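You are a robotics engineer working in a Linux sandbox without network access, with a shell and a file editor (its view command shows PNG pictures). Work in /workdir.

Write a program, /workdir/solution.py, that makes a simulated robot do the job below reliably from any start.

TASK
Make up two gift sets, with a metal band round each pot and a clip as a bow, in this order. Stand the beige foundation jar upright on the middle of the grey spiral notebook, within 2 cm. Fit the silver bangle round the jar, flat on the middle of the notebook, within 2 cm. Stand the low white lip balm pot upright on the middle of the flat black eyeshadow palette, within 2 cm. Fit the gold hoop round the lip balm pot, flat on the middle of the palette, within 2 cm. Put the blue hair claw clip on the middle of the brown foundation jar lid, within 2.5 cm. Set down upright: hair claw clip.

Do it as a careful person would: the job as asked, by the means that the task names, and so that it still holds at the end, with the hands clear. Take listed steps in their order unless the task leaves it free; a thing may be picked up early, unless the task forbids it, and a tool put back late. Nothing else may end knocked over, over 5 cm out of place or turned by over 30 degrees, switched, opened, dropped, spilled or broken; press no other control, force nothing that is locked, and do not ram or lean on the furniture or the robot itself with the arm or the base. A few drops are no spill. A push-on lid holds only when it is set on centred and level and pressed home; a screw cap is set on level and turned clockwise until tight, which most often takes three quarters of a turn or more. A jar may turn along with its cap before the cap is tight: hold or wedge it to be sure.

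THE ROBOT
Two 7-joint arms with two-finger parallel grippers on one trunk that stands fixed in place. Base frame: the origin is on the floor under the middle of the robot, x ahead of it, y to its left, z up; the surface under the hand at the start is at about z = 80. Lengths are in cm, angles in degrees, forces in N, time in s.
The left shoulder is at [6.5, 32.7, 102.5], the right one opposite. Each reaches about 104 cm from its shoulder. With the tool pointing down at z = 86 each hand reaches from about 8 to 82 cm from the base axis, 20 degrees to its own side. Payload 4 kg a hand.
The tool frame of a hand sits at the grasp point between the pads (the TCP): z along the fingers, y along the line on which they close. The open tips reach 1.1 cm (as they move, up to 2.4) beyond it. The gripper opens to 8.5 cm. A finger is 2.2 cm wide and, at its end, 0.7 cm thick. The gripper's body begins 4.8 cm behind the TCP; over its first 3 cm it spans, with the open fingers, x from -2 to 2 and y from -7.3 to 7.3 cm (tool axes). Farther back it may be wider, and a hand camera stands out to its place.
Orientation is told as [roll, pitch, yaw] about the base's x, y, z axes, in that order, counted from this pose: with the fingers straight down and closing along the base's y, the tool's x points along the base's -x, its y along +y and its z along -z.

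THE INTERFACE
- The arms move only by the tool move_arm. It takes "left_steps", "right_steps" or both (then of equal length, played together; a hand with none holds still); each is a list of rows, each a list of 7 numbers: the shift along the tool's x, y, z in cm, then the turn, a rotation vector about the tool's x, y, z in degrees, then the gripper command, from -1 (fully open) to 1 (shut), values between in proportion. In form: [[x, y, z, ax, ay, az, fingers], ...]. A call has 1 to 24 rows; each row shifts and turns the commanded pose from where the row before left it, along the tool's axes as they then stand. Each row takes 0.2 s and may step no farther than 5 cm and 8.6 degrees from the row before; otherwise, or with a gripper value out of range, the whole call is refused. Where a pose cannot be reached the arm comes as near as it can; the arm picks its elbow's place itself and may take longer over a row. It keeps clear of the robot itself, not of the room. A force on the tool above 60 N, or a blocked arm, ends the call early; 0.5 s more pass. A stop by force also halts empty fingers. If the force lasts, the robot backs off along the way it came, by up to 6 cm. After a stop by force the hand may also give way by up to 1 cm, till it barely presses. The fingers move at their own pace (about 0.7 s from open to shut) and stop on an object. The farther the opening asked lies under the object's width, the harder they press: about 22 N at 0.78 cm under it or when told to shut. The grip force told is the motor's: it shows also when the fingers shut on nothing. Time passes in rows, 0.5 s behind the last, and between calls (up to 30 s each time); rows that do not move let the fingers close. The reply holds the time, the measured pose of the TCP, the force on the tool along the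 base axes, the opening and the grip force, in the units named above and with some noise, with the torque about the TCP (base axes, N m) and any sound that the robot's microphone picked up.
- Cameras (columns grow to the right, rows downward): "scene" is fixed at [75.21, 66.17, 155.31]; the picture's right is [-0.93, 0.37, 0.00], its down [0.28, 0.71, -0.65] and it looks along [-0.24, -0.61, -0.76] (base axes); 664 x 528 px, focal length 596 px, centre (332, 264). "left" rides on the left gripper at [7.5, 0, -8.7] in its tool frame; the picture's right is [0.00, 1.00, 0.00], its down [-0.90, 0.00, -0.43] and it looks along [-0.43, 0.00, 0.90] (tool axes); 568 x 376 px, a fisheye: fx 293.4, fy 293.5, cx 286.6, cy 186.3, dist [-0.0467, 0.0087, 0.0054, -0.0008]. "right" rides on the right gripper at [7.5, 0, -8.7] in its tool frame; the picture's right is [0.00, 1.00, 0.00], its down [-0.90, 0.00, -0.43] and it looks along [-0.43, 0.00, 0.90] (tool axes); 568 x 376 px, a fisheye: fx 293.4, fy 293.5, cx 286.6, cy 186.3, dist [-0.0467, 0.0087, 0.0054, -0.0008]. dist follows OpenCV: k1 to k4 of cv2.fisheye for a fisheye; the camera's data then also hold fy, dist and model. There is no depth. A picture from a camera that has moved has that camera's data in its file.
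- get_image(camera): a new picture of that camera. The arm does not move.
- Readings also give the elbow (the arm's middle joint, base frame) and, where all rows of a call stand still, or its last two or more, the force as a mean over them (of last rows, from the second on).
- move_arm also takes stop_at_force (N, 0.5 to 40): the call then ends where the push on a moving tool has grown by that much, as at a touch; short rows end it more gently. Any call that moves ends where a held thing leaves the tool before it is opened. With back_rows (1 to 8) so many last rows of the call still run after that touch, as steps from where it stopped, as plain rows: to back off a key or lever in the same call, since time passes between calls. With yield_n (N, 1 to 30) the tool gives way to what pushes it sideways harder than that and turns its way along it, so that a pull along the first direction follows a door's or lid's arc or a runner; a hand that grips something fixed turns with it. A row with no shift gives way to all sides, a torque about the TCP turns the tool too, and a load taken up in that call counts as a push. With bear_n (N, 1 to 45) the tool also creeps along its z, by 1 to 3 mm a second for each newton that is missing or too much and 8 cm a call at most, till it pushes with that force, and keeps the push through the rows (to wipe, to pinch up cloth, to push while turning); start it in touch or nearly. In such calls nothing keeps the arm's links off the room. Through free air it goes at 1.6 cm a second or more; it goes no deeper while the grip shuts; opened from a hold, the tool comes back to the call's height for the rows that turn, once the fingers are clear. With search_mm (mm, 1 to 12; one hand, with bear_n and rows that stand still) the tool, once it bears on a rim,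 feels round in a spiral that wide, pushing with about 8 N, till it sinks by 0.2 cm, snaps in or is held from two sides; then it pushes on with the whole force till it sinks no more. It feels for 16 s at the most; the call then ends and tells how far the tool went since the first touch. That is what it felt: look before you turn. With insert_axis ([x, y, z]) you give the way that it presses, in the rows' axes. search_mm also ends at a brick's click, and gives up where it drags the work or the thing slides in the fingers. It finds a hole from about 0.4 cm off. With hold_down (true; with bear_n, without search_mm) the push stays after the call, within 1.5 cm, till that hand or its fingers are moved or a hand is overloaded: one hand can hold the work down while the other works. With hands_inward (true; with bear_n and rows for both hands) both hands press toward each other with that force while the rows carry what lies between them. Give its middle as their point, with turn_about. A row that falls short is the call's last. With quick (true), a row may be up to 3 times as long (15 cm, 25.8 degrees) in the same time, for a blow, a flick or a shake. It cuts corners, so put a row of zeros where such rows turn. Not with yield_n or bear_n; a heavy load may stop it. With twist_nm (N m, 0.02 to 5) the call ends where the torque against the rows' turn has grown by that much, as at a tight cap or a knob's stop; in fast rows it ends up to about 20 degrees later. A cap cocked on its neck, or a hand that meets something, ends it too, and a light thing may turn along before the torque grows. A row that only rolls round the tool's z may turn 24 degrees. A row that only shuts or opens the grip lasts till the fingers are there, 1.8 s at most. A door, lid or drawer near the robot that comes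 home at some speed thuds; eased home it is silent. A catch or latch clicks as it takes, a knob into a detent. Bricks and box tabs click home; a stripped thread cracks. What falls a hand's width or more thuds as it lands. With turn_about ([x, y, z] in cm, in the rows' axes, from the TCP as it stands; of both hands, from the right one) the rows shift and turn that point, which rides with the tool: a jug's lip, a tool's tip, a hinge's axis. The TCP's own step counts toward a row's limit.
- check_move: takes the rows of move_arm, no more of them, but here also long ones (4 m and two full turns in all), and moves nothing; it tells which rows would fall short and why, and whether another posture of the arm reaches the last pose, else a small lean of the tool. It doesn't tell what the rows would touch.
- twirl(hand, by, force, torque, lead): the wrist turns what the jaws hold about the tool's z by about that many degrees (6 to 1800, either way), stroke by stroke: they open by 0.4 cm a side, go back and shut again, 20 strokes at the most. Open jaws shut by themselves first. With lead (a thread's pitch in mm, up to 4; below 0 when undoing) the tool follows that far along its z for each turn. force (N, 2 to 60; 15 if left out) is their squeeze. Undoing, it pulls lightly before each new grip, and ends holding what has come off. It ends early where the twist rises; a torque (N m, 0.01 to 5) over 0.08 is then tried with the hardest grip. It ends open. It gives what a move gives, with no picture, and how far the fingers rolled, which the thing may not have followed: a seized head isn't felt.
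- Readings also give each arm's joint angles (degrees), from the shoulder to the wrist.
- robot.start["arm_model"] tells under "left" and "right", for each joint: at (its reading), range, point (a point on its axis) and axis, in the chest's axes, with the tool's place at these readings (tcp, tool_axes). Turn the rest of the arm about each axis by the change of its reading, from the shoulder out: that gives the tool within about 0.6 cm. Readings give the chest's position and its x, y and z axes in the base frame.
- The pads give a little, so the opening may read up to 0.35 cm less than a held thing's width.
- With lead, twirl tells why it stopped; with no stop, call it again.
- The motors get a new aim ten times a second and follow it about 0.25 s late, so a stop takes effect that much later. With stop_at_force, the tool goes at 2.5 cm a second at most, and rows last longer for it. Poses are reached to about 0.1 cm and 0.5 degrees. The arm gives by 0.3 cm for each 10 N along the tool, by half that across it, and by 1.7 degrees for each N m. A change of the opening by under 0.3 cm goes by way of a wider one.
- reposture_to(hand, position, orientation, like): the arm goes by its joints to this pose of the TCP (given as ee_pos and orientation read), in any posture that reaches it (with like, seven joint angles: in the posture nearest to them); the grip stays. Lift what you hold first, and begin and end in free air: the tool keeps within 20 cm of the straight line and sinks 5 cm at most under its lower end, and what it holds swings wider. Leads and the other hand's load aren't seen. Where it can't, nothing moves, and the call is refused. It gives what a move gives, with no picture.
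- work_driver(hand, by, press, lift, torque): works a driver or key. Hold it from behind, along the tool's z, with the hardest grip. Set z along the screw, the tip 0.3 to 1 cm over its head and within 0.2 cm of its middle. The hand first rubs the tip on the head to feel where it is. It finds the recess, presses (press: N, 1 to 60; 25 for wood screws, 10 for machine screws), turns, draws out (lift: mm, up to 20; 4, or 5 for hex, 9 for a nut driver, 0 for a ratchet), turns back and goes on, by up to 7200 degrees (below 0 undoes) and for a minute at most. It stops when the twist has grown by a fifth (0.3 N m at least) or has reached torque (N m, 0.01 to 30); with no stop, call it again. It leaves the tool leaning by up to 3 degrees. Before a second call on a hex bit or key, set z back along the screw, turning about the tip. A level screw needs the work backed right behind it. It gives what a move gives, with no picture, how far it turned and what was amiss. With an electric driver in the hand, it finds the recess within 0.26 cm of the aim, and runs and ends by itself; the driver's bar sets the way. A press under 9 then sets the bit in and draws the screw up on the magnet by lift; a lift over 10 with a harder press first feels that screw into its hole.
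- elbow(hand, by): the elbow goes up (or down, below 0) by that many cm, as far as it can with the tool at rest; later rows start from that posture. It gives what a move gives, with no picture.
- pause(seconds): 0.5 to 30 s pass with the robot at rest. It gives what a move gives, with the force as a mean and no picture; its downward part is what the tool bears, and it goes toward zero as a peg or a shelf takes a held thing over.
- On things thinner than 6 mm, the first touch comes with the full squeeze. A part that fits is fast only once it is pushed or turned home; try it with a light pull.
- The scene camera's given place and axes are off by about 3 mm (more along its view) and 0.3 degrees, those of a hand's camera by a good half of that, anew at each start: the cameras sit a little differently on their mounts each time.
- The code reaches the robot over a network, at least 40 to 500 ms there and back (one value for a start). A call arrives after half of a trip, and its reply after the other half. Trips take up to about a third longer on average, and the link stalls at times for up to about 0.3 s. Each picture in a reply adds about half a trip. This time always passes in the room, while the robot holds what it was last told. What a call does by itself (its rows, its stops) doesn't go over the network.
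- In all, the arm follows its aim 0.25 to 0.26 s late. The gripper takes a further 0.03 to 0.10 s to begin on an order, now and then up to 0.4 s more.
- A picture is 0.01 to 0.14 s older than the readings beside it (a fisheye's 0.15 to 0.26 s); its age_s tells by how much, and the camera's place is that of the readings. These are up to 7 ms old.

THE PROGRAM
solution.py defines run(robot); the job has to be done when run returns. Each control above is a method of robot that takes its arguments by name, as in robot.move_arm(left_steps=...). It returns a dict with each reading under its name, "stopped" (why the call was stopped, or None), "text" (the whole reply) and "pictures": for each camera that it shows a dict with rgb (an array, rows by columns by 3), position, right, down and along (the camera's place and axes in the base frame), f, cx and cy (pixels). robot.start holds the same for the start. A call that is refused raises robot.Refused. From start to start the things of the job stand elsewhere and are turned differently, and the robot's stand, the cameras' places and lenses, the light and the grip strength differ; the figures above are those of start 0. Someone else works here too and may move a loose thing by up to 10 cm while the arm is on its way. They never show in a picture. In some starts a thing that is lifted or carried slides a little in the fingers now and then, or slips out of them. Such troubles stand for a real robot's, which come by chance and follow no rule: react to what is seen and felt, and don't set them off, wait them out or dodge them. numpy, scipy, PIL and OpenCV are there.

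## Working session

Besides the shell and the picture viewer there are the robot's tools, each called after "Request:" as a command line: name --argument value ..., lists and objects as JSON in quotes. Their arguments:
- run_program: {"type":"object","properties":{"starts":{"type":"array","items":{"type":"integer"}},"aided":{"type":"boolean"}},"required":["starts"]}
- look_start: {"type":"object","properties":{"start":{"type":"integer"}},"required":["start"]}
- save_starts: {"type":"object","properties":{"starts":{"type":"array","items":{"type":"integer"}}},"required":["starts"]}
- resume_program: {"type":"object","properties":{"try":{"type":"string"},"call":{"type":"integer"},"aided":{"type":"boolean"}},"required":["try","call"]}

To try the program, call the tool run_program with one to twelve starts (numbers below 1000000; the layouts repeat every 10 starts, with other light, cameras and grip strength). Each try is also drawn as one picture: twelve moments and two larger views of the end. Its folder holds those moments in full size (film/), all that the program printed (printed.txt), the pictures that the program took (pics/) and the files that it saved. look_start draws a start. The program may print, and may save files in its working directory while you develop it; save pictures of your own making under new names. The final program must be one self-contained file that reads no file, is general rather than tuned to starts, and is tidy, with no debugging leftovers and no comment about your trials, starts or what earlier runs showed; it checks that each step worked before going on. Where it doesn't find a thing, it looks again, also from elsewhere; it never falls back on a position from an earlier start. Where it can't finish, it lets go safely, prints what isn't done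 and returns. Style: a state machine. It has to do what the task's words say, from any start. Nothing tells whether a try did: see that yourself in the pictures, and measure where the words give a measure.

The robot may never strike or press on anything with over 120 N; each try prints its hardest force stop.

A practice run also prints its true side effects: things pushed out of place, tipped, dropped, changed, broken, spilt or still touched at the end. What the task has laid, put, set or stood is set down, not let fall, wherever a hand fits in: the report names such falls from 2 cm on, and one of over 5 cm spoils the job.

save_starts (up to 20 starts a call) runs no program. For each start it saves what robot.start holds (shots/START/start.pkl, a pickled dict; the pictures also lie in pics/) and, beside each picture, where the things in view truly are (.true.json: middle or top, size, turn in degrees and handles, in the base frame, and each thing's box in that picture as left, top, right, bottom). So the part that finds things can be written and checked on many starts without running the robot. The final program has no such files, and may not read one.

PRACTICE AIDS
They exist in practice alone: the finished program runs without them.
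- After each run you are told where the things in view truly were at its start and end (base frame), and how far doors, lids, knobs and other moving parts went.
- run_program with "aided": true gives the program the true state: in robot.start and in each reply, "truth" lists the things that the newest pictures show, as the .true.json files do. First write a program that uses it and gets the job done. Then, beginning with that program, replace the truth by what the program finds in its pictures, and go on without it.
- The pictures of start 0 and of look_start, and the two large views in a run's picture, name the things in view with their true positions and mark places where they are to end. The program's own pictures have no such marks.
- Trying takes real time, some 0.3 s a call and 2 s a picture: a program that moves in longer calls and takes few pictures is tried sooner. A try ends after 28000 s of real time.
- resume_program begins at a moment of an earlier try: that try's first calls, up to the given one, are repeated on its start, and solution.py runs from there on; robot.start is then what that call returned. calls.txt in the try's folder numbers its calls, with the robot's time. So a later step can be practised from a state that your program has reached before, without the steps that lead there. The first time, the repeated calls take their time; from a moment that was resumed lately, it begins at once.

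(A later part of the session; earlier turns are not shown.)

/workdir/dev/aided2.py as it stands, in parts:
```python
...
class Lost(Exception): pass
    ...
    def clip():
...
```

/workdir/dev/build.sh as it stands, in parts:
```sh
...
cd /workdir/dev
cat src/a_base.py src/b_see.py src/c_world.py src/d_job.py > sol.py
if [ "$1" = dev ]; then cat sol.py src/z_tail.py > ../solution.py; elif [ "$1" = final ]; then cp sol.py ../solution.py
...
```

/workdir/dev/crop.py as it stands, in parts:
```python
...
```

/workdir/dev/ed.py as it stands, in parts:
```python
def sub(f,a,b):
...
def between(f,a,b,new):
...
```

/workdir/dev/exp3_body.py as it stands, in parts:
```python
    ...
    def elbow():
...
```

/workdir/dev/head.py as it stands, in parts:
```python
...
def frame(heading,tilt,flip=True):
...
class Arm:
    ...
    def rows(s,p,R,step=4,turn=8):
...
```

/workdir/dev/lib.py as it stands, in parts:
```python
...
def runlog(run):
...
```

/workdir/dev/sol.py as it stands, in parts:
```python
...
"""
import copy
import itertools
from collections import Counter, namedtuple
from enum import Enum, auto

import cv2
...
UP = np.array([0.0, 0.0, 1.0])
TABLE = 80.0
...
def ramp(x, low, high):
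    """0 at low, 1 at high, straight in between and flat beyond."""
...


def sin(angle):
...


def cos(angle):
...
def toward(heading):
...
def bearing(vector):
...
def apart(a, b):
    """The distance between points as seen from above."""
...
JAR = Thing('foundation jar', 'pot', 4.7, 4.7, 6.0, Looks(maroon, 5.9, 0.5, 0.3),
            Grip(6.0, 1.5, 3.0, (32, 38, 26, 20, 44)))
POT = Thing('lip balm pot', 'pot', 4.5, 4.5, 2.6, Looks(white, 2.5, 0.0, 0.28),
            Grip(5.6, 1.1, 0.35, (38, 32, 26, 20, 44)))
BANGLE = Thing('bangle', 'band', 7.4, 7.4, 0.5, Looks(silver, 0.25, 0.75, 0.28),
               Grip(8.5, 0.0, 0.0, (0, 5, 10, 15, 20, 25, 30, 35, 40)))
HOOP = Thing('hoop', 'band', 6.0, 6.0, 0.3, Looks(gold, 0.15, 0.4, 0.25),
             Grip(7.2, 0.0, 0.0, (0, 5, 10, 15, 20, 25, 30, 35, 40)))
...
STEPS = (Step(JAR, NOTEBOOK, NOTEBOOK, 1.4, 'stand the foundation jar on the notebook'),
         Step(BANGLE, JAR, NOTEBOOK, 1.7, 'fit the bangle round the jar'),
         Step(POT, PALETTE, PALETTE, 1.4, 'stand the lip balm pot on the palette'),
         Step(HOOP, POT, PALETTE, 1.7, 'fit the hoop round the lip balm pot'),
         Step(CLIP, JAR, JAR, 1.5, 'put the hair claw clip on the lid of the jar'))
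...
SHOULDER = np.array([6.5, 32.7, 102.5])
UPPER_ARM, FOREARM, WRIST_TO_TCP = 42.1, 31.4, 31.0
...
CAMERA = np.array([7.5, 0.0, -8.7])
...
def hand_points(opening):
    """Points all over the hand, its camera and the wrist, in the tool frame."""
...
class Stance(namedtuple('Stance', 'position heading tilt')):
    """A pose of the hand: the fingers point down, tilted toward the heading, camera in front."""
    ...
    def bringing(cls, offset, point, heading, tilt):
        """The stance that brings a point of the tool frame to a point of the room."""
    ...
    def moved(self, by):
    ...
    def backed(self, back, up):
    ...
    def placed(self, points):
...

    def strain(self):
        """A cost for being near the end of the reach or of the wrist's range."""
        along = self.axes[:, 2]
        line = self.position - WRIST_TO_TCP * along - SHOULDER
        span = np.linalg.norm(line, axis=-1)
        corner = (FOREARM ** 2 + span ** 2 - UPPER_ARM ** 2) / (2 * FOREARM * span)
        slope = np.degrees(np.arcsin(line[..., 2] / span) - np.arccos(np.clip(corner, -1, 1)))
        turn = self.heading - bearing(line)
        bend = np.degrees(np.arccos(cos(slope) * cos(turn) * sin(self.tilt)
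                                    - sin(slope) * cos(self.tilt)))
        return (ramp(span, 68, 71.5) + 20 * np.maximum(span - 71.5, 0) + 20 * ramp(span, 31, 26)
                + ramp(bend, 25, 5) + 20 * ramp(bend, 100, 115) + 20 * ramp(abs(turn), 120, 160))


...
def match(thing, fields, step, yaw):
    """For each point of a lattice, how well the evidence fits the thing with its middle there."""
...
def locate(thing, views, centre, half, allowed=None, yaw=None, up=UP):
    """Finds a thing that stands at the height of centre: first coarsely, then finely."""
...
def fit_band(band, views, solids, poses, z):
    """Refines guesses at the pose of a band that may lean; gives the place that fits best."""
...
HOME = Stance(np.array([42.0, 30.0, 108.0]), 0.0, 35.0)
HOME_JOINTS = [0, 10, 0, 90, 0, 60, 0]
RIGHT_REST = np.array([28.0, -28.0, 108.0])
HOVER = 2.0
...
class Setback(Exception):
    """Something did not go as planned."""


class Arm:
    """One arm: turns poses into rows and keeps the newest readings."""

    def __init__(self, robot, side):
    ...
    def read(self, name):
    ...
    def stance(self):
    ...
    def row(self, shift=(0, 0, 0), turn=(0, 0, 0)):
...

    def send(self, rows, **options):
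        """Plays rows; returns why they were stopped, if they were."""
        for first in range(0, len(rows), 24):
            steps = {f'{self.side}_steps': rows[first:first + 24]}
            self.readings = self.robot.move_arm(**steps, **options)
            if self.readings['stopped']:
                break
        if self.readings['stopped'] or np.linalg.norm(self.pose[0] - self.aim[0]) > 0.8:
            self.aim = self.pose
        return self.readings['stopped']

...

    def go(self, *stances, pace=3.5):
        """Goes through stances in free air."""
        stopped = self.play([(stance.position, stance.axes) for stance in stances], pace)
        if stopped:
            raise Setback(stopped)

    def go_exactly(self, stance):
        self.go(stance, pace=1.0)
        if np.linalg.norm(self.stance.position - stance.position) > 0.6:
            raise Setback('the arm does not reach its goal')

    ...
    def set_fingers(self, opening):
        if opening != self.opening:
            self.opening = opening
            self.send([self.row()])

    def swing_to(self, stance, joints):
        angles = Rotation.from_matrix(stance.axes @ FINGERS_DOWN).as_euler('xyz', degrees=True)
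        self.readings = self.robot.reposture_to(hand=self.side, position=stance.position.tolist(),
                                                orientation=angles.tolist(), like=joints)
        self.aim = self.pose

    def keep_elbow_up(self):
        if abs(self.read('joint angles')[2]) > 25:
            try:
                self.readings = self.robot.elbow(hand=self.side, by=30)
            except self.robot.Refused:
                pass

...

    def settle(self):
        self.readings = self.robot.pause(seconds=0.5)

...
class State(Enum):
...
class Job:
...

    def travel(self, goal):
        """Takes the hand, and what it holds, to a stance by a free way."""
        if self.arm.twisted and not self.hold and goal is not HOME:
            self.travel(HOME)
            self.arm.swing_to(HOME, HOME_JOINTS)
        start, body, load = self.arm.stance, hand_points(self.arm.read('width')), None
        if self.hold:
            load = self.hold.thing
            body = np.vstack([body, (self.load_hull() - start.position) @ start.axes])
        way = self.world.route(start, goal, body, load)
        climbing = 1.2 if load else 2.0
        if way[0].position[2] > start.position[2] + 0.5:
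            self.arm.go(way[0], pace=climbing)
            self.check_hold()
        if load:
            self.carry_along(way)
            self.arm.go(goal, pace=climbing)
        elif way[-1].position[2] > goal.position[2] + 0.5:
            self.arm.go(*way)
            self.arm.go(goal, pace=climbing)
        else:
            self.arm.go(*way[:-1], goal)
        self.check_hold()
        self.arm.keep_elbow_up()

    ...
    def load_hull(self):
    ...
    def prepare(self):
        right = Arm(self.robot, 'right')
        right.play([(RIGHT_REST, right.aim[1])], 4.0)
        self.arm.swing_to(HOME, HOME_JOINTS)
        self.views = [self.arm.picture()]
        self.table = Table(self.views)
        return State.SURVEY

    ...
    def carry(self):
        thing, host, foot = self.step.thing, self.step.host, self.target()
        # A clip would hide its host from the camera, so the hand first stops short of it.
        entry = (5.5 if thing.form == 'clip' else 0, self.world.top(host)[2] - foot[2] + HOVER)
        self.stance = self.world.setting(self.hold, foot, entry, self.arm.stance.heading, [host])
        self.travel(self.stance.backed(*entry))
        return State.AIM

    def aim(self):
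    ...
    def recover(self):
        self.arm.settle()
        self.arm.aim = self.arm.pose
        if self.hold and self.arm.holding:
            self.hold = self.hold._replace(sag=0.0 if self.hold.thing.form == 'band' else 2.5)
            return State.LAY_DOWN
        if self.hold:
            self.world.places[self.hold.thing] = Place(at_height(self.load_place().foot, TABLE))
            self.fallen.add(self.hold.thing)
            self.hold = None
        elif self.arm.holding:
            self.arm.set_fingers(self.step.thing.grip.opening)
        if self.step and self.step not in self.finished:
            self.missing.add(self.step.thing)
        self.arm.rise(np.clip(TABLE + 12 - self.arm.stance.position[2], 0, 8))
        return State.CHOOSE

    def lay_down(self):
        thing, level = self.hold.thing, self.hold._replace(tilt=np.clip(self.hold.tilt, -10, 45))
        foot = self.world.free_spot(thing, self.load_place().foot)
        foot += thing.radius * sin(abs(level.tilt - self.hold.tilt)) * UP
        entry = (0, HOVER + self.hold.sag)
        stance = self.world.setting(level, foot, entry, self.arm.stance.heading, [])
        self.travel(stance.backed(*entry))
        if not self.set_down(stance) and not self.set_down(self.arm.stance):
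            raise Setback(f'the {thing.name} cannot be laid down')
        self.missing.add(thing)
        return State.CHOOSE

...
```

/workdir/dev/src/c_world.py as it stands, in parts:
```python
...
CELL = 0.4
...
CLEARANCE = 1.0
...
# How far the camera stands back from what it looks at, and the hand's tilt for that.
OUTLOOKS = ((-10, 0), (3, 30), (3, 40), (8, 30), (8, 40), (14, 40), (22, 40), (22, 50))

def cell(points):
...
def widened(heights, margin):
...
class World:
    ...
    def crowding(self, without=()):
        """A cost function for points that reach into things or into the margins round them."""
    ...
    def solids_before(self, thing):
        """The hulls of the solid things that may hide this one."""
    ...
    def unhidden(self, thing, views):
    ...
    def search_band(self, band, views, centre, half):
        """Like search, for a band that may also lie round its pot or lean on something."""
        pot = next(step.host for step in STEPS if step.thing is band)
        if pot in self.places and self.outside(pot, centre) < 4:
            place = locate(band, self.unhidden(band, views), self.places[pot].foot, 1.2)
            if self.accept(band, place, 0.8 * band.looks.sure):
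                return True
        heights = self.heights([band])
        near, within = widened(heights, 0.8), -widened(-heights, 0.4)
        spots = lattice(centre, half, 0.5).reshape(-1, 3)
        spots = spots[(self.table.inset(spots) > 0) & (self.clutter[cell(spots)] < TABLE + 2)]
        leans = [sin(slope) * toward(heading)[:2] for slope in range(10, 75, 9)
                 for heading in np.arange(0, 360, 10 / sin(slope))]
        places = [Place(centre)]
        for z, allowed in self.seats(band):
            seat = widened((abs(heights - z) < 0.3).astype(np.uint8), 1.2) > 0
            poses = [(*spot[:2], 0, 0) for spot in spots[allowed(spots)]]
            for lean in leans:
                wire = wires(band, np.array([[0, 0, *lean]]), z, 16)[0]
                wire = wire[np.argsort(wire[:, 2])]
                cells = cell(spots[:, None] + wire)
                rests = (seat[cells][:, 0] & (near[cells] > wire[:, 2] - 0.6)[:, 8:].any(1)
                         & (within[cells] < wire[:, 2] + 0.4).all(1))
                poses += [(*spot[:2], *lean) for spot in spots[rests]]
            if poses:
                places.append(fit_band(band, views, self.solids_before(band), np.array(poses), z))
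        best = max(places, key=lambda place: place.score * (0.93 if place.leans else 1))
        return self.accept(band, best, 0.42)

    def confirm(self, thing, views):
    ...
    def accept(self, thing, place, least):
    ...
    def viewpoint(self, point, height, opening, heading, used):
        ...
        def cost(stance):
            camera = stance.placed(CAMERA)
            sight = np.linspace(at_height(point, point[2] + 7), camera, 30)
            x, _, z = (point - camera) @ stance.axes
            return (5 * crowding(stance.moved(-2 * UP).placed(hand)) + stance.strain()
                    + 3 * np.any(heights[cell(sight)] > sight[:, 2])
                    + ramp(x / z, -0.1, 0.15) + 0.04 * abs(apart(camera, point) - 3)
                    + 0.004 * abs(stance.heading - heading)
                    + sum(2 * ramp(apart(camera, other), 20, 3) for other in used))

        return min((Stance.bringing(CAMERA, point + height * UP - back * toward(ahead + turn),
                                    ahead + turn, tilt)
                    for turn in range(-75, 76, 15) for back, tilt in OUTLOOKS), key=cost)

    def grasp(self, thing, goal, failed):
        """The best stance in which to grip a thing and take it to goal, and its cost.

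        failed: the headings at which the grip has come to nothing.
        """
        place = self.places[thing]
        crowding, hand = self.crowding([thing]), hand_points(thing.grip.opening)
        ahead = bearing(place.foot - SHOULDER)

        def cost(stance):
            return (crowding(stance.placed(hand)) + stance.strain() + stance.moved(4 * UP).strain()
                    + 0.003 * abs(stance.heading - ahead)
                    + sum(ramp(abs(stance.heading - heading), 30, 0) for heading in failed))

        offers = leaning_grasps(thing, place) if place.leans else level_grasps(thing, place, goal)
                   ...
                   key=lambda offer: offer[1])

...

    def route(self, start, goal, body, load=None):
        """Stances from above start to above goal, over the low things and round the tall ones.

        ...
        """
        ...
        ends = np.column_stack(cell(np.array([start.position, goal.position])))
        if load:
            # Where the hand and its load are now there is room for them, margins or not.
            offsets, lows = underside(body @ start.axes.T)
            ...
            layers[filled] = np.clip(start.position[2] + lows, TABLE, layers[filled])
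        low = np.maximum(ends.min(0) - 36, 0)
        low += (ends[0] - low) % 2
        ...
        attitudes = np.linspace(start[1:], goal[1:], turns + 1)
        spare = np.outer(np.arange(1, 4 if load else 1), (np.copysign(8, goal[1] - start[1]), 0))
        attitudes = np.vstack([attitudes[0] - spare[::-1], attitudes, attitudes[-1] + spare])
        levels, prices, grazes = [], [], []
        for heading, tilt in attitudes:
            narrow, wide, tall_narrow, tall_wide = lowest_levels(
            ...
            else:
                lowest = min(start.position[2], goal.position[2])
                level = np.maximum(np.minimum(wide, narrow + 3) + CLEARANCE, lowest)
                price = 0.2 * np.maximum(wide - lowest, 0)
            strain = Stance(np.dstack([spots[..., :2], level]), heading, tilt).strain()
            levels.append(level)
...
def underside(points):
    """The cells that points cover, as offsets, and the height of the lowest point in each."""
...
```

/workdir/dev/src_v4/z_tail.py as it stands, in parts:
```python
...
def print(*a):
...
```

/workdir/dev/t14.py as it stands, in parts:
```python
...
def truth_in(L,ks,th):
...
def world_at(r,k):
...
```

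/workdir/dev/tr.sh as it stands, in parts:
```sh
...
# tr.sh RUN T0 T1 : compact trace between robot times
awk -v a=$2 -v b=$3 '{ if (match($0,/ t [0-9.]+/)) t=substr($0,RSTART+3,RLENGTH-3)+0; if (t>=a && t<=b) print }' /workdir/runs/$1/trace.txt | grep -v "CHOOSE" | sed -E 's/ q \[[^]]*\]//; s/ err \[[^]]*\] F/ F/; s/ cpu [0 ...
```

```bash
cd /workdir/runs; grep -E "^  mv|^==" 016_start61/trace.txt | sed -E 's/ q \[[^]]*\]//; s/\{.stop_at_force.: 3\}/s3/; s/stopped in row ([0-9]+) .left hand.:.*/STOP/; s/ cpu [0-9]+//' | cut -c1-125 | sed -n 1,62p
```

```text
== PREPARE  t 0.0
  mv 7  t 2.2 [27.83, -28.2, 107.94] h-180 t-0 err [-0.17, -0.2, -0.06] F [-0.1, -0.8, 0.5] w 8.52 0.0  
== SURVEY  t 11.1
  mv 12  t 14.8 [78.98, 48.71, 103.23] h-40 t42 err [0.06, 0.16, 0.23] F [-0.7, -0.1, 1.1] w 8.54 0.1  
  mv 4  t 17.8 [70.42, 40.04, 103.02] h-40 t35 err [-0.01, -0.02, 0.02] F [0.3, -0.3, -0.4] w 8.54 0.0  
  mv 4  t 20.6 [61.95, 31.44, 103.12] h-40 t35 err [0.0, -0.14, 0.12] F [0.5, 0.3, 1.1] w 8.54 0.0  
  mv 4  t 23.6 [53.5, 22.87, 102.98] h-40 t35 err [0.04, -0.22, -0.02] F [-0.5, 0.3, -0.4] w 8.54 0.1  
  mv 4  t 26.5 [44.93, 14.61, 102.99] h-40 t35 err [-0.05, 0.0, -0.01] F [0.0, 0.4, 0.7] w 8.54 0.1  
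  mv 14  t 40.6 [64.19, -0.43, 98.85] h-46 t30 err [0.04, 0.15, 0.13] F [0.0, 0.2, 0.0] w 8.54 0.0  
  mv 8  t 45.0 [75.63, 10.89, 98.84] h-49 t30 err [-0.06, -0.05, 0.12] F [-0.3, -0.3, 0.9] w 8.54 0.1  
== CHOOSE  t 46.1
== FIND foundation jar t 46.1
  mv 1  t 67.2 [75.62, 10.9, 98.85] h-49 t30 err [-0.07, -0.04, 0.13] F [1.0, 0.4, -0.5] w 6.07 0.1  
  mv 21  t 72.8 [73.89, 41.95, 92.86] h-56 t30 err [0.13, 0.31, 0.14] F [0.8, -0.2, 0.0] w 6.07 0.1  
== APPROACH foundation jar t 73.9
  mv 7  t 78.5 [76.79, 37.98, 89.91] h-15 t32 err [0.09, 0.18, 0.01] F [0.5, 0.2, -0.1] w 6.07 0.0  
  mv 3 s3 t 79.9 [76.81, 37.86, 88.66] h-15 t32 err [0.11, 0.06, 0.26] F [0.2, -0.5, 0.0] w 6.07 0.0  
== GRIP foundation jar t 81.0
  mv 1  t 82.3 [76.65, 37.55, 88.59] h-15 t32 err [0.05, -0.05, 0.19] F [-0.6, -0.3, 0.1] w 6.07 0.0  
  mv 6 s3 t 84.3 [76.68, 37.67, 85.5] h-15 t32 err [0.08, 0.07, 0.1] F [-0.2, -0.5, -0.4] w 6.07 0.0  
  mv 1  t 85.5 [76.68, 37.67, 85.52] h-15 t32 err [0.08, 0.07, 0.12] F [0.9, 0.2, 1.2] w 4.62 35.4  
== CARRY foundation jar t 85.5
  mv 1  t 89.0 [76.8, 37.75, 86.58] h-15 t32 err [0.12, 0.08, 0.06] F [0.2, -0.2, -1.7] w 4.62 36.5  
  mv 28  t 95.9 [55.21, 2.43, 88.65] h-67 t32 err [0.2, 0.01, 0.13] F [-0.1, 1.0, -0.7] w 4.62 36.3  
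  mv 1  t 96.8 [55.17, 2.43, 88.73] h-67 t32 err [0.16, 0.01, 0.11] F [-1.0, 0.1, -0.8] w 4.62 35.8  
== AIM foundation jar t 98.0
== PUT foundation jar t 99.1
  mv 1  t 103.7 [55.06, 2.18, 88.85] h-67 t32 err [0.2, -0.04, 0.23] F [-0.2, -0.2, -1.3] w 4.62 36.5  
  mv 16 s3 t 106.7 [54.93, 2.24, 86.58] h-67 t32 err [0.0, 0.0, 0.0] F [0.6, 0.6, 0.6] w 4.62 36.1 STOP
  mv 1  t 107.7 [54.93, 2.24, 86.58] h-67 t32 err [0.0, 0.0, 0.0] F [-0.7, 0.2, -0.2] w 6.04 0.1  
  mv 3  t 108.9 [54.92, 2.19, 89.61] h-67 t32 err [-0.01, -0.05, 0.03] F [-0.3, -0.5, 0.4] w 6.04 0.1  
== CHECK foundation jar t 108.9
  mv 1  t 110.4 [54.87, 2.19, 90.32] h-67 t32 err [-0.05, 0.0, 0.05] F [-0.3, -0.2, -0.6] w 6.04 0.1  
  mv 5  t 112.0 [52.62, 6.67, 93.81] h-62 t30 err [-0.03, 0.13, -0.01] F [-0.3, 0.0, 0.1] w 6.04 0.0  
== CHOOSE foundation jar t 113.1
== FIND bangle t 113.1
  mv 1  t 118.0 [52.64, 6.61, 93.8] h-62 t30 err [-0.01, 0.07, -0.02] F [0.3, 0.7, 0.4] w 8.55 0.1  
  mv 18  t 123.1 [78.98, 5.19, 92.99] h-53 t30 err [0.02, 0.08, 0.27] F [0.5, -0.5, 0.3] w 8.55 0.1  
== APPROACH bangle t 124.2
  mv 6  t 127.3 [82.03, 1.3, 84.62] h-53 t35 err [-0.12, -0.02, 0.1] F [-0.1, 0.5, -0.2] w 8.55 0.1  
== GRIP bangle t 128.4
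  mv 2  t 129.9 [82.11, 1.16, 83.1] h-53 t35 err [0.01, -0.06, 0.08] F [0.1, 0.2, 0.5] w 8.55 0.0  
  mv 4 s3 t 131.6 [82.09, 1.22, 81.51] h-53 t35 err [0.0, 0.0, 0.0] F [-0.5, 0.6, 1.4] w 8.55 0.1 STOP
  mv 1  t 132.8 [82.1, 1.18, 81.93] h-53 t35 err [0.01, -0.04, 0.42] F [-1.2, 0.3, 4.6] w 7.24 43.8  
== CARRY bangle t 132.8
  mv 2  t 135.1 [82.08, 1.18, 82.82] h-53 t35 err [-0.02, 0.0, -0.13] F [0.1, 0.1, 0.0] w 7.24 44.2  
  mv 22  t 140.2 [55.08, 2.32, 90.38] h-67 t35 err [0.0, -0.11, -0.15] F [0.8, 0.2, -0.6] w 7.24 43.5  
  mv 1  t 141.0 [55.26, 2.45, 90.95] h-67 t35 err [0.18, 0.02, -0.08] F [-0.3, -0.4, -0.7] w 7.24 43.9  
== AIM bangle t 142.3
== CARRY bangle t 143.4
  mv 1  t 146.4 [55.18, 2.44, 90.64] h-67 t35 err [-0.02, -0.01, -0.21] F [0.0, 0.0, 0.2] w 7.24 43.8  
  mv 12 s3 t 149.4 [55.34, 2.36, 84.99] h-67 t35 err [0.14, -0.09, -0.13] F [0.5, -0.9, -0.1] w 7.24 44.1  
  mv 2  t 150.7 [55.17, 2.0, 85.07] h-67 t25 err [0.1, -0.01, -0.05] F [-0.6, 0.0, -0.2] w 7.24 43.9  
  mv 5  t 152.3 [55.07, 2.0, 90.7] h-67 t25 err [0.0, -0.01, -0.33] F [-0.5, -0.3, -0.9] w 7.24 43.6  
== AIM bangle t 152.3
== PUT bangle t 153.5
  mv 1  t 155.6 [55.1, 2.05, 90.85] h-67 t25 err [0.04, 0.02, -0.18] F [-0.4, 0.2, -0.6] w 7.24 43.7  
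  mv 15 s3 t 159.2 [55.1, 2.09, 83.85] h-67 t25 err [0.04, 0.06, -0.08] F [0.1, -0.2, 0.4] w 7.24 43.4  
  mv 3 s3 t 160.5 [55.21, 2.05, 83.25] h-67 t25 err [0.15, 0.02, 0.02] F [0.2, -0.3, 1.5] w 7.24 43.5  
  mv 1  t 161.5 [55.17, 1.98, 83.13] h-67 t25 err [0.11, -0.05, -0.1] F [0.5, -0.6, 0.4] w 8.47 0.1  
  mv 3  t 162.7 [55.29, 1.84, 86.08] h-67 t25 err [0.12, -0.14, -0.05] F [0.0, -0.9, 0.1] w 8.47 0.1  
== CHECK bangle t 162.7
```

```bash
cd /workdir/dev; grep -E "see bangle|^== FIND|^!!|DROP" /workdir/runs/017_start73/trace.txt | sed -n 10,34p | cut -c1-150; echo; grep -E "see bangle|^== FIND|^!!|DROP|grasp b" /workdir/runs/017_start75/trace.txt | sed -n 6,24p | cut -c1-150; python3 crop.py 017_start73:bangle:26,27,28,29,30 017_start71:pot:47,49,50
```

```text
== FIND bangle t 233.1 cpu 63
  see bangle OK 0.73 [65.54, 3.58, 80.0] yaw 0 lean 0 err [-0.26, 0.18] tilt 0 yaw 23.0 z [80.0, 80.5]
  see bangle OK 0.71 [65.64, 3.53, 80.0] yaw 308 lean 0 err [-0.16, 0.13] tilt 0 yaw 23.0 z [80.0, 80.5]
  DROP bangle d 4.1 z 88.6
!! Setback in CARRY: test drop
== FIND bangle t 324.4 cpu 84
  see bangle no 0.12 [51.34, -8.4, 81.1] yaw 0 lean 0 err [-6.56, -4.9] tilt 0 yaw 23.0 z [81.1, 81.6]
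  see bangle OK 0.62 [57.88, -3.32, 81.1] yaw 0 lean 0 err [-0.02, 0.18] tilt 0 yaw 23.0 z [81.1, 81.6]
  see bangle OK 0.34 [57.63, -3.57, 81.1] yaw 26 lean 0 err [-0.27, -0.07] tilt 0 yaw 23.0 z [81.1, 81.6]
  DROP bangle d 0.6 z 88.6
!! Setback in CARRY: test drop
== FIND bangle t 385.0 cpu 102
  see bangle no 0.16 [54.04, -6.0, 81.1] yaw 0 lean 0 err [-1.86, -0.9] tilt 63 yaw 1.0 z [80.1, 88.9]
  see bangle no 0.35 [55.71, -5.09, 84.27] yaw 0 lean 62 err [-0.19, 0.01] tilt 63 yaw 1.0 z [80.1, 88.9]
  see bangle no 0.16 [54.29, -6.5, 81.1] yaw 0 lean 0 err [-1.61, -1.4] tilt 63 yaw 1.0 z [80.1, 88.9]
  see bangle no 0.41 [55.72, -4.98, 84.34] yaw 0 lean 64 err [-0.18, 0.12] tilt 63 yaw 1.0 z [80.1, 88.9]
  see bangle no 0.16 [54.04, -6.0, 81.1] yaw 0 lean 0 err [-1.86, -0.9] tilt 63 yaw 1.0 z [80.1, 88.9]
  see bangle no 0.42 [55.71, -5.21, 84.35] yaw 0 lean 64 err [-0.19, -0.11] tilt 63 yaw 1.0 z [80.1, 88.9]
  see bangle no 0.19 [54.33, -5.82, 81.1] yaw 0 lean 0 err [-1.57, -0.72] tilt 63 yaw 1.0 z [80.1, 88.9]
!! Setback in FIND: the bangle is not to be seen
== FIND bangle t 524.9 cpu 155
  see bangle no 0.19 [54.29, -6.35, 81.1] yaw 0 lean 0 err [-1.61, -1.25] tilt 63 yaw 1.0 z [80.1, 88.9]
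  see bangle no 0.39 [55.69, -5.01, 84.34] yaw 0 lean 64 err [-0.21, 0.09] tilt 63 yaw 1.0 z [80.1, 88.9]
  see bangle no 0.19 [54.29, -6.35, 81.1] yaw 0 lean 0 err [-1.61, -1.25] tilt 63 yaw 1.0 z [80.1, 88.9]
  see bangle no 0.42 [55.71, -5.0, 84.34] yaw 0 lean 64 err [-0.19, 0.1] tilt 63 yaw 1.0 z [80.1, 88.9]

== FIND bangle t 171.0 cpu 60
  see bangle OK 0.54 [60.41, 7.48, 80.0] yaw 0 lean 0 err [-0.19, 0.08] tilt 0 yaw 61.0 z [80.0, 80.5]
  grasp bangle [60.41, 7.48, 81.08] h17 t0 cost 0.17 yaw 62
  see bangle OK 0.40 [60.41, 7.38, 80.0] yaw 62 lean 0 err [-0.19, -0.02] tilt 0 yaw 61.0 z [80.0, 80.5]
  DROP bangle d 2.6 z 88.6
!! Setback in CARRY: test drop
== FIND bangle t 202.4 cpu 62
  see bangle no 0.12 [48.73, -2.81, 81.1] yaw 0 lean 0 err [-3.77, -3.61] tilt 63 yaw 86.0 z [79.8, 89.2]
  see bangle no 0.41 [52.21, 0.79, 84.32] yaw 0 lean 63 err [-0.29, -0.01] tilt 63 yaw 86.0 z [79.8, 89.2]
  see bangle no 0.12 [47.98, -3.36, 81.1] yaw 0 lean 0 err [-4.52, -4.16] tilt 63 yaw 86.0 z [79.8, 89.2]
  see bangle no 0.40 [52.24, 0.79, 84.32] yaw 0 lean 63 err [-0.26, -0.01] tilt 63 yaw 86.0 z [79.8, 89.2]
  see bangle no 0.13 [50.58, -0.46, 81.1] yaw 0 lean 0 err [-1.92, -1.26] tilt 63 yaw 86.0 z [79.8, 89.2]
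  see bangle no 0.40 [52.24, 0.78, 84.32] yaw 0 lean 63 err [-0.26, -0.02] tilt 63 yaw 86.0 z [79.8, 89.2]
  see bangle no 0.19 [50.61, 0.9, 81.1] yaw 0 lean 0 err [-1.89, 0.1] tilt 63 yaw 86.0 z [79.8, 89.2]
!! Setback in FIND: the bangle is not to be seen
== FIND bangle t 360.7 cpu 126
  see bangle no 0.13 [48.73, -2.71, 81.1] yaw 0 lean 0 err [-3.77, -3.51] tilt 63 yaw 86.0 z [79.8, 89.2]
  see bangle OK 0.42 [52.35, 0.78, 84.32] yaw 0 lean 63 err [-0.15, -0.02] tilt 63 yaw 86.0 z [79.8, 89.2]
  grasp bangle [52.37, 0.79, 84.4] h30 t-20 cost 0.61 yaw 0
```

View /workdir/v/a.png

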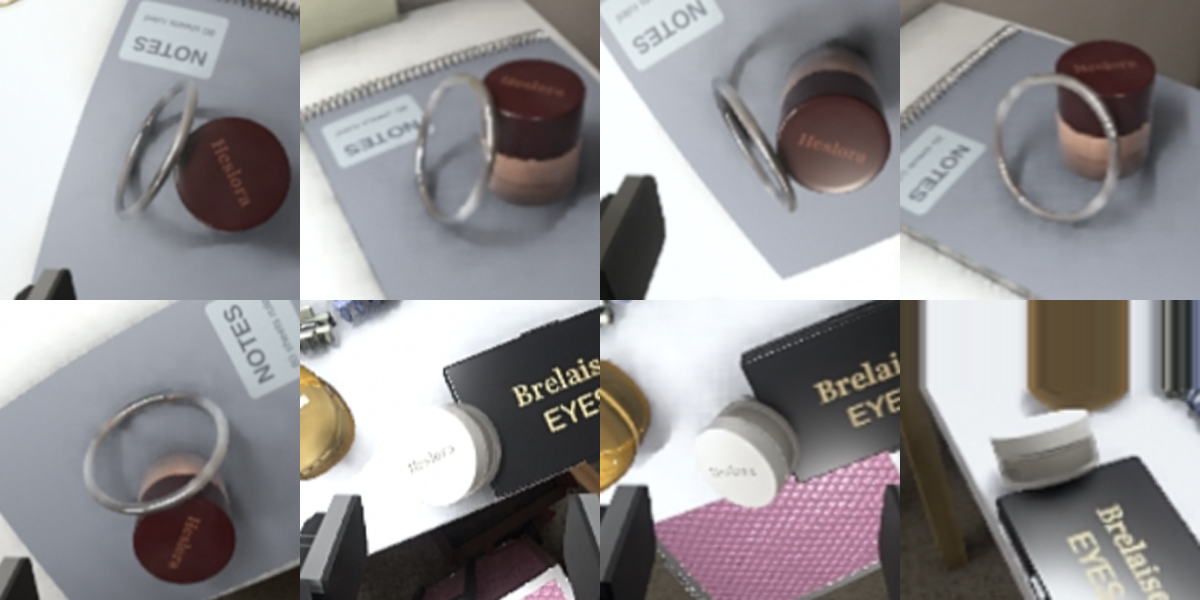

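```bash
cd /workdir/dev; python3 - <<'E'
import re,glob,numpy as np
for f in sorted(glob.glob('/workdir/runs/01[67]*/trace.txt')):
    n=0; L=open(f).read().split('\n'); out=[]
    for i,l in enumerate(L):
        if l.startswith('=='): n=0
        if l.startswith('  pic'): n+=1
        m=re.match(r'  see (bangle|hoop) (\w+) ([\d.]+) .* lean (\d+) err (\[.*?\]) tilt (\d+)',l)
        if m and 3<=n<=5 and not re.match(r'  see '+m[1],L[i+1]):
            e=np.linalg.norm(eval(m[5])); out.append('%s%d:%s%s(%s/%s)'%(m[1][0],n,m[3],'' if e<1.2 else 'FALSE',m[4],m[6]))
    if out: print(f[14:25],' '.join(out))
E
```

```text
016_start62 h3:0.72(0/0)
016_start63 b3:0.27(0/0)
016_start65 b3:0.77(0/0)
016_start68 h3:0.28FALSE(0/0) h3:0.33FALSE(29/0) h4:0.31FALSE(28/0) h5:0.30FALSE(28/0)
017_start70 b3:0.48(50/50) h3:0.61(0/0) b3:0.73(0/0) b3:0.63(0/0) h3:0.67(19/17) h3:0.74(0/0) h3:0.56(47/50) h3:0.74(0/0) b3:0.33(0/0)
017_start71 b3:0.71(0/0) b3:0.62(0/0) b3:0.57(0/180) h3:0.49(0/0) h3:0.47(0/0)
017_start72 b3:0.39(57/58) b4:0.43(57/58) b3:0.65(0/0) b3:0.61(0/180) h3:0.51(30/32) h3:0.65(0/0) h3:0.67(0/0) h3:0.26(0/34) h3:0.44(0/0)
017_start73 b3:0.55(0/0) h3:0.57(0/0) b3:0.73(0/0) b3:0.62(0/0) b3:0.35(62/63) b4:0.41(64/63) b5:0.42(64/63) b3:0.39(64/63) b4:0.42(64/63) b5:0.42(64/63) h3:0.67(0/0) h3:0.67(20/17) h3:0.71(0/0) h3:0.36(0/0)
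017_start74 b3:0.28(0/0) b3:0.40(0/0) b3:0.54(0/0) b3:0.43(60/58) b3:0.57(0/0) h3:0.60(0/0) h3:0.45(0/0) h3:0.19(0/35) h3:0.22(0/35)
017_start75 b3:0.41(63/63) b4:0.40(63/63) b5:0.40(63/63) b3:0.42(63/63) b3:0.67(0/0) b3:0.62(0/180) h3:0.71(0/0) h3:0.52(48/53) h3:0.74(0/0) h3:0.41(0/0)
```

```bash
cd /workdir/dev; cat > t20.py <<'E'
from t14 import *
from multiprocessing import Pool
def trips(prefixes):
  for p in prefixes:
    for d in sorted(glob.glob('/workdir/runs/%s*'%p)):
        r=os.path.basename(d); L=runlog(r)
        for th,host in ((BANGLE,JAR),(HOOP,POT)):
            k=0
            while k<len(L)-2:
                if L[k]['tag'] in('find '+th.name,'check '+th.name) and L[k+1]['tag']==L[k+2]['tag']==L[k]['tag']:
                    pl=L[k]['places']; t=truth_in(L,[k,k+1,k+2],th)
                    if host.name in pl and th.name in pl and apart(np.array(pl[th.name][0]),np.array(pl[host.name][0]))<6.3: yield r,th.name,[k,k+1,k+2]
                    while k<len(L)-1 and L[k+1]['tag']==L[k]['tag']: k+=1
                k+=1
def one(a):
    r,name,ks=a; th,host=(BANGLE,JAR) if name=='bangle' else (HOOP,POT)
    L,W,mk=world_at(r,ks[0]); t=truth_in(L,ks,th); V=[mk(k) for k in ks]; c=W.places[host].foot
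    a=locate(th,W.unhidden(th,V),c,1.2); b=fit_band(th,V,W.solids_before(th),np.array([[*c[:2],0,0]]),c[2])
    got=[]; W.accept=lambda th,p,l:got.append(p)
    W.search_band(th,V,W.places[th].foot,14); del W.accept
    d=lambda p:'%.2f t%.0f'%(p.score,np.degrees(np.arccos(p.up[2])))
    return '%s %s %s true %s | loc %.2f | fit %s | search %s'%(r[2:],ks[0],name,t and 'd%.1f t%d'%(apart(np.array(t['centre']),c),min(t['tilt'],180-t['tilt'])),a.score,d(b),d(got[-1]))
if __name__=='__main__':
    for l in Pool(2).imap(one,list(trips(sys.argv[1:]))): print(l,flush=True)
E
time python3 t20.py 015_start54 016 017
```

```text
5_start54 50 hoop true d8.9 t0 | loc 0.07 | fit 0.08 t19 | search 0.74 t0
5_start54 54 hoop true d0.1 t0 | loc 0.35 | fit 0.43 t0 | search 0.45 t27
6_start63 15 bangle true d0.2 t0 | loc 0.28 | fit 0.47 t0 | search 0.46 t0
6_start68 26 hoop true d21.4 t0 | loc 0.07 | fit 0.30 t24 | search 0.38 t28
7_start70 18 bangle true d4.9 t50 | loc 0.12 | fit 0.22 t14 | search 0.48 t50
7_start70 25 bangle true d6.0 t0 | loc 0.11 | fit 0.14 t13 | search 0.63 t0
7_start70 46 hoop true d6.1 t17 | loc 0.09 | fit 0.18 t0 | search 0.67 t19
7_start70 53 hoop true d3.8 t50 | loc 0.07 | fit 0.20 t30 | search 0.56 t47
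7_start71 30 bangle true d6.8 t0 | loc 0.13 | fit 0.19 t19 | search 0.62 t0
7_start71 35 bangle true d7.0 t0 | loc 0.17 | fit 0.18 t12 | search 0.57 t0
7_start72 20 bangle true d4.5 t58 | loc 0.17 | fit 0.29 t0 | search 0.40 t57
7_start72 28 bangle true d7.0 t0 | loc 0.12 | fit 0.19 t21 | search 0.61 t0
7_start72 45 hoop true d3.1 t32 | loc 0.08 | fit 0.15 t0 | search 0.51 t30
7_start72 56 hoop true d2.5 t34 | loc 0.21 | fit 0.17 t22 | search 0.54 t31
7_start73 22 bangle true d6.3 t0 | loc 0.12 | fit 0.26 t25 | search 0.62 t0
7_start73 26 bangle true d3.9 t63 | loc 0.16 | fit 0.30 t0 | search 0.35 t62
7_start73 60 hoop true d7.5 t0 | loc 0.11 | fit 0.16 t15 | search 0.67 t0
7_start73 64 hoop true d6.2 t17 | loc 0.08 | fit 0.17 t0 | search 0.67 t18
7_start74 22 bangle true d7.5 t0 | loc 0.13 | fit 0.24 t10 | search 0.54 t0
7_start74 26 bangle true d3.8 t58 | loc 0.11 | fit 0.21 t10 | search 0.43 t59
7_start74 54 hoop true d7.3 t0 | loc 0.08 | fit 0.15 t0 | search 0.60 t0
7_start74 58 hoop true d12.4 t0 | loc 0.03 | fit 0.07 t14 | search 0.45 t0
7_start75 18 bangle true d4.1 t63 | loc 0.14 | fit 0.22 t28 | search 0.40 t63
7_start75 37 bangle true d6.9 t0 | loc 0.11 | fit 0.21 t0 | search 0.62 t0
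7_start75 53 hoop true d7.2 t0 | loc 0.08 | fit 0.23 t28 | search 0.71 t0
7_start75 57 hoop true d3.4 t53 | loc 0.12 | fit 0.23 t28 | search 0.53 t48
real	3m3.330s
user	5m43.356s
sys	0m9.113s
```

```bash
cd /workdir/dev; cat > e27.py <<'E'
from ed import *
# ---- posture and reach
sub('a_base.py','''import copy
import itertools
from collections import Counter, namedtuple
''','''import copy
import itertools
from collections import Counter, namedtuple
from contextlib import suppress
''')
between('a_base.py','    def strain(self):','''        return (ramp(span, 68''','''    def posture(self):
        """With the elbow up: the wrist's distance from the shoulder, the upper arm's lean from the
        upright, the wrist's bend, and the hand's heading from the arm's."""
        line = self.position - WRIST_TO_TCP * self.axes[:, 2] - SHOULDER
        span = np.linalg.norm(line, axis=-1)
        rise = np.degrees(np.arcsin(line[..., 2] / span))
        at_shoulder, at_wrist = (
            np.degrees(np.arccos(np.clip((a * a + span ** 2 - b * b) / (2 * a * span), -1, 1)))
            for a, b in ((UPPER_ARM, FOREARM), (FOREARM, UPPER_ARM)))
        slope, turn = rise - at_wrist, self.heading - bearing(line)
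        bend = np.degrees(np.arccos(cos(slope) * cos(turn) * sin(self.tilt)
                                    - sin(slope) * cos(self.tilt)))
        return span, 90 - rise - at_shoulder, bend, turn

    def strain(self):
        """A cost for being near the end of the reach or of the wrist's range."""
        span, _, bend, turn = self.posture()
''')
s=open('src/a_base.py').read().rstrip('\n')+'''

    def unease(self):
        """A cost for being near postures in which the shoulder or the wrist may flip over."""
        _, lean, bend, turn = self.posture()
        return 2 * ramp(lean, 20, 0) + 2 * ramp(bend, 30, 10) + 2 * ramp(abs(turn), 50, 110)
'''
open('src/a_base.py','w').write(s)
sub('c_world.py','''OUTLOOKS = ((-10, 0), (3, 30), (3, 40), (8, 30), (8, 40), (14, 40), (22, 40), (22, 50))''',
'''OUTLOOKS = ((-11, 0), (-4, 0), (2, 15), (3, 30), (3, 40), (8, 30), (8, 40), (14, 40))''')
between('c_world.py','''            return (5 * crowding(stance.moved(-2 * UP)''','    def grasp(self','''            return (5 * crowding(stance.moved(-2 * UP).placed(hand))
                    + stance.strain() + stance.unease()
                    + 3 * np.any(heights[cell(sight)] > sight[:, 2])
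                    + ramp(x / z, -0.1, 0.15) + 0.04 * abs(apart(camera, point) - 3)
                    + 0.006 * abs(stance.heading - heading)
                    + sum(2 * ramp(apart(camera, other), 20, 3) for other in used))

        stances = []
        for facing, (back, tilt), aside in itertools.product(ahead + np.arange(-75, 76, 15),
                                                             OUTLOOKS, (0, -13, 13)):
            camera = point + height * UP - back * toward(facing) + aside * toward(facing + 90)
            stances.append(Stance.bringing(CAMERA, camera, facing, tilt))
        return min(stances, key=cost)

''')
# ---- router
between('c_world.py','    def route(self','''        low = np.maximum(ends.min(0)''','''    def route(self, start, goal, hand, load=None):
        """Stances from above start to above goal, over the low things and round the tall ones.

        hand, load: points on them, in the tool frame. A load is kept just above the table, and
        taken round things rather than over them, so that it could not fall far.
        """
        heights, body, laden = self.heights(), hand, load is not None
        tall = heights > TABLE + 20
        layers = np.dstack([widened(np.where(kind, heights, TABLE), margin)
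                            for kind in (~tall, tall) for margin in (0.4, 2.0)])
        ends = np.column_stack(cell(np.array([start.position, goal.position])))
        if laden:
            # Where the hand and its load are now there is room for them, margins or not.
            offsets, lows = underside(np.vstack([hand, load]) @ start.axes.T)
            filled = (*(ends[0] + offsets).T, 0)
            layers[filled] = np.clip(start.position[2] + lows, TABLE, layers[filled])
            body = np.vstack([hand, *np.linspace(load, load.mean(0), 4)])
''')
sub('c_world.py','''        spare = np.outer(np.arange(1, 4 if load else 1), (np.copysign(8, goal[1] - start[1]), 0))
''','''        spare = np.outer(np.arange(1, 4 if laden else 1), (np.copysign(8, goal[1] - start[1]), 0))
''')
sub('c_world.py','''        levels, prices, grazes = [], [], []
''','''        gone, left = (apart(spots, end.position) + CELL for end in (start, goal))
        glide = (left * start.position[2] + gone * goal.position[2]) / (left + gone)
        levels, prices, grazes = [], [], []
''')
sub('c_world.py','''            if load:
                # A step''','''            if laden:
                # A step''')
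sub('c_world.py','''                lowest = min(start.position[2], goal.position[2])
                level = np.maximum(np.minimum(wide, narrow + 3) + CLEARANCE, lowest)
                price = 0.2 * np.maximum(wide - lowest, 0)
''','''                level = np.maximum(np.minimum(wide, narrow + 3) + CLEARANCE, glide)
                price = 0.2 * np.maximum(wide - glide, 0)
''')
sub('c_world.py','''        if load:
            along = ndimage''','''        if laden:
            along = ndimage''')
# ---- arm
sub('d_job.py','''HOME_JOINTS = [0, 10, 0, 90, 0, 60, 0]
''','''ROOMY = Stance(np.array([52.0, 30.0, 105.0]), 0.0, 0.0)
EASY_JOINTS = [0, 10, 0, 90, 0, 60, 0]
''')
sub('d_job.py','''    """Something did not go as planned."""
''','''    """Something did not go as planned."""


class OutOfReach(Setback):
    """The arm has come to the end of a joint's range."""
''')
between('d_job.py','    def send(self','    def go(self','''    def send(self, rows, aim, **options):
        """Plays rows that end at the pose aim; returns why they were stopped, if they were."""
        self.readings = self.robot.move_arm(**{f'{self.side}_steps': rows}, **options)
        stopped, (position, axes) = self.readings['stopped'], self.pose
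        short = np.linalg.norm(position - aim[0]) > 1.2 or (axes * aim[1]).sum(0).min() < cos(5)
        self.aim = self.pose if stopped or short else aim
        if short and not stopped:
            raise OutOfReach('the arm falls short of its goal')
        return stopped

    def play(self, poses, pace, **options):
        """Goes through (position, axes) poses by at most pace cm a row."""
        rows, aims, (here, current) = [], [], self.aim
        for position, axes in poses:
            shift = position - here
            turn = Rotation.from_matrix(current.T @ axes).as_rotvec(degrees=True)
            count = int(np.ceil(max(np.linalg.norm(shift) / pace, np.linalg.norm(turn) / 8.2, 1)))
            for _ in range(count):
                rows.append(self.row(current.T @ shift / count, turn / count))
                here = here + shift / count
                current = current @ Rotation.from_rotvec(turn / count, degrees=True).as_matrix()
                aims.append((here, current))
        for first in range(0, len(rows), 24):
            stopped = self.send(rows[first:first + 24], aims[first:first + 24][-1], **options)
            if stopped:
                return stopped
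        return None

''')
sub('d_job.py',"""            raise Setback('the arm does not reach its goal')""","""            raise OutOfReach('the arm falls short of its goal')""")
sub('d_job.py','''            self.send([self.row()])

    def swing_to(self, stance, joints):
''','''            self.send([self.row()], self.aim)

    def swing_to(self, stance):
        """Goes to a stance by the joints, so as to be there in an easy posture."""
''')
sub('d_job.py','like=joints)','like=EASY_JOINTS)')
between('d_job.py','''            try:
                self.readings = self.robot.elbow''','    def settle','''            with suppress(self.robot.Refused):
                self.readings = self.robot.elbow(hand=self.side, by=30)

    @property
    def twisted(self):
        """Whether the shoulder or the wrist has flipped over, or a joint is near its end."""
        angles = self.read('joint angles')
        return angles[5] < -10 or any(np.abs(angles) > (150, 115, 90, 142, 150, 110, 155))

''')
between('d_job.py','    def travel(self','''        climbing = 1.2''','''    def travel(self, goal):
        """Takes the empty hand to a stance; a twisted arm is first unwound where it has room."""
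        if self.arm.twisted:
            try:
                self.follow_route(ROOMY)
            except OutOfReach:
                self.arm.rise(ROOMY.position[2] - self.arm.stance.position[2])
            self.arm.swing_to(ROOMY)
        self.follow_route(goal)

    def follow_route(self, goal):
        """Takes the hand, and what it holds, to a stance by a free way."""
        start = self.arm.stance
        load = (self.load_hull() - start.position) @ start.axes if self.hold else None
        way = self.world.route(start, goal, hand_points(self.arm.read('width')), load)
''')
sub('d_job.py','climbing = 1.2 if load else 2.0','climbing = 1.2 if self.hold else 2.0')
sub('d_job.py','''        if load:
            self.carry_along''','''        if self.hold:
            self.carry_along''')
sub('d_job.py','''        right.play([(RIGHT_REST, right.aim[1])], 4.0)
        self.arm.swing_to(HOME, HOME_JOINTS)
''','''        with suppress(OutOfReach):
            right.play([(RIGHT_REST, right.aim[1])], 4.0)
        self.arm.swing_to(HOME)
''')
sub('d_job.py','''        self.travel(self.stance.backed(*entry))''','''        self.follow_route(self.stance.backed(*entry))''')
sub('d_job.py','''        self.travel(stance.backed(*entry))''','''        self.follow_route(stance.backed(*entry))''')
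sub('d_job.py','''            self.travel(HOME)
        return State.END''','''            self.follow_route(HOME)
        return State.END''')
sub('d_job.py','''        self.arm.rise(np.clip(TABLE + 12 - self.arm.stance.position[2], 0, 8))
''','''        with suppress(Setback):
            self.arm.rise(np.clip(TABLE + 12 - self.arm.stance.position[2], 0, 8))
''')
# ---- band round its pot
between('c_world.py','''        pot = next(step.host for step in STEPS if step.thing is band)''','''        heights = self.heights([band])''','')
sub('c_world.py','''        best = max(places, key=lambda place: place.score * (0.93 if place.leans else 1))
        return self.accept(band, best, 0.42)
''','''        pot = next(step.host for step in STEPS if step.thing is band)
        if pot in self.places:
            # A band that is round its pot has slid down and lies flat.
            x, y, z = foot = self.places[pot].foot
            places.append(fit_band(band, views, self.solids_before(band), np.array([[x, y, 0, 0]]), z))
            places = [place for place in places if not place.leans or apart(place.foot, foot) > 1.3]
        best = max(places, key=lambda place: place.score * (0.93 if place.leans else 1))
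        return self.accept(band, best, 0.42 if len(views) < 4 else 0.36)
''')
E
python3 e27.py && ./build.sh && python3 -c "
from sol import *
print(HOME.posture(), ROOMY.posture(), ROOMY.strain())"; sed -n '/def route/,/^def grasp_stance/p' sol.py
```

```text
(np.float64(35.71665032857777), np.float64(-16.58835855062781), np.float64(38.06101109681225), np.float64(8.663952215968953)) (np.float64(56.56668630916964), np.float64(20.502837372644464), np.float64(79.10822799009816), np.float64(3.395986957911198)) 0.0
    def route(self, start, goal, hand, load=None):
        """Stances from above start to above goal, over the low things and round the tall ones.

        hand, load: points on them, in the tool frame. A load is kept just above the table, and
        taken round things rather than over them, so that it could not fall far.
        """
        heights, body, laden = self.heights(), hand, load is not None
        tall = heights > TABLE + 20
        layers = np.dstack([widened(np.where(kind, heights, TABLE), margin)
                            for kind in (~tall, tall) for margin in (0.4, 2.0)])
        ends = np.column_stack(cell(np.array([start.position, goal.position])))
        if laden:
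            # Where the hand and its load are now there is room for them, margins or not.
            offsets, lows = underside(np.vstack([hand, load]) @ start.axes.T)
            filled = (*(ends[0] + offsets).T, 0)
            layers[filled] = np.clip(start.position[2] + lows, TABLE, layers[filled])
            body = np.vstack([hand, *np.linspace(load, load.mean(0), 4)])
        low = np.maximum(ends.min(0) - 36, 0)
        low += (ends[0] - low) % 2
        window = tuple(slice(a, b, 2) for a, b in zip(low, ends.max(0) + 37))
        spots, inset = GRID[window], self.table.inset(GRID[window])
        ground = -widened(np.where(heights < TABLE + 2, TABLE - heights, 0), 1.6)[window]
        turns = int(np.ceil(np.abs(np.subtract(goal[1:], start[1:])).max() / 8))
        attitudes = np.linspace(start[1:], goal[1:], turns + 1)
        spare = np.outer(np.arange(1, 4 if laden else 1), (np.copysign(8, goal[1] - start[1]), 0))
        attitudes = np.vstack([attitudes[0] - spare[::-1], attitudes, attitudes[-1] + spare])
        gone, left = (apart(spots, end.position) + CELL for end in (start, goal))
        glide = (left * start.position[2] + gone * goal.position[2]) / (left + gone)
        levels, prices, grazes = [], [], []
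        for heading, tilt in attitudes:
            narrow, wide, tall_narrow, tall_wide = lowest_levels(
                layers, window, body @ Stance(None, heading, tilt).axes.T)
            if laden:
                # A step gets more room than flat ground, for a load that sinks in the fingers.
                climb = narrow - narrow.min()
                level = narrow + CLEARANCE + np.minimum(climb, 0.5)
                fall = np.maximum(climb - ground, 0)
                price = (fall * (2 + 3 * ramp(inset, 4, 1)) + 0.15 * (wide - narrow)
                         + 3 * ramp(inset, 6, 0) + 30 * ramp(inset, 0.3, -1.2))
            else:
                level = np.maximum(np.minimum(wide, narrow + 3) + CLEARANCE, glide)
                price = 0.2 * np.maximum(wide - glide, 0)
            strain = Stance(np.dstack([spots[..., :2], level]), heading, tilt).strain()
            levels.append(level)
            grazes.append(tall_narrow > level)
            prices.append(1 + price + strain + 10 * (tall_wide > level) + 300 * grazes[-1])
        levels, (first, last) = np.array(levels), (ends - low) // 2
        nodes = cheapest_path(np.array(prices), levels, (len(spare), *first),
                              (len(spare) + turns, *last))
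        if np.array(grazes)[tuple(nodes[3:-3].T)].any():
            raise Setback('there is no free way for the hand')
        way = [start] + [Stance(spots[i, j], *attitudes[k]) for k, i, j in nodes[1:-1]] + [goal]
        along = ndimage.maximum_filter1d(levels[tuple(nodes.T)], 3, mode='nearest')
        if laden:
            along = ndimage.grey_closing(along, 7, mode='nearest')
        else:
            along = np.minimum(np.maximum.accumulate(along), along + 1.5)
        way = [stance._replace(position=at_height(stance.position, z))
               for stance, z in zip(way, np.append(along, along[-1]))]
        return way[:-1:2] + way[-1:]


def grasp_stance(thing, foot, heading, tilt):
```

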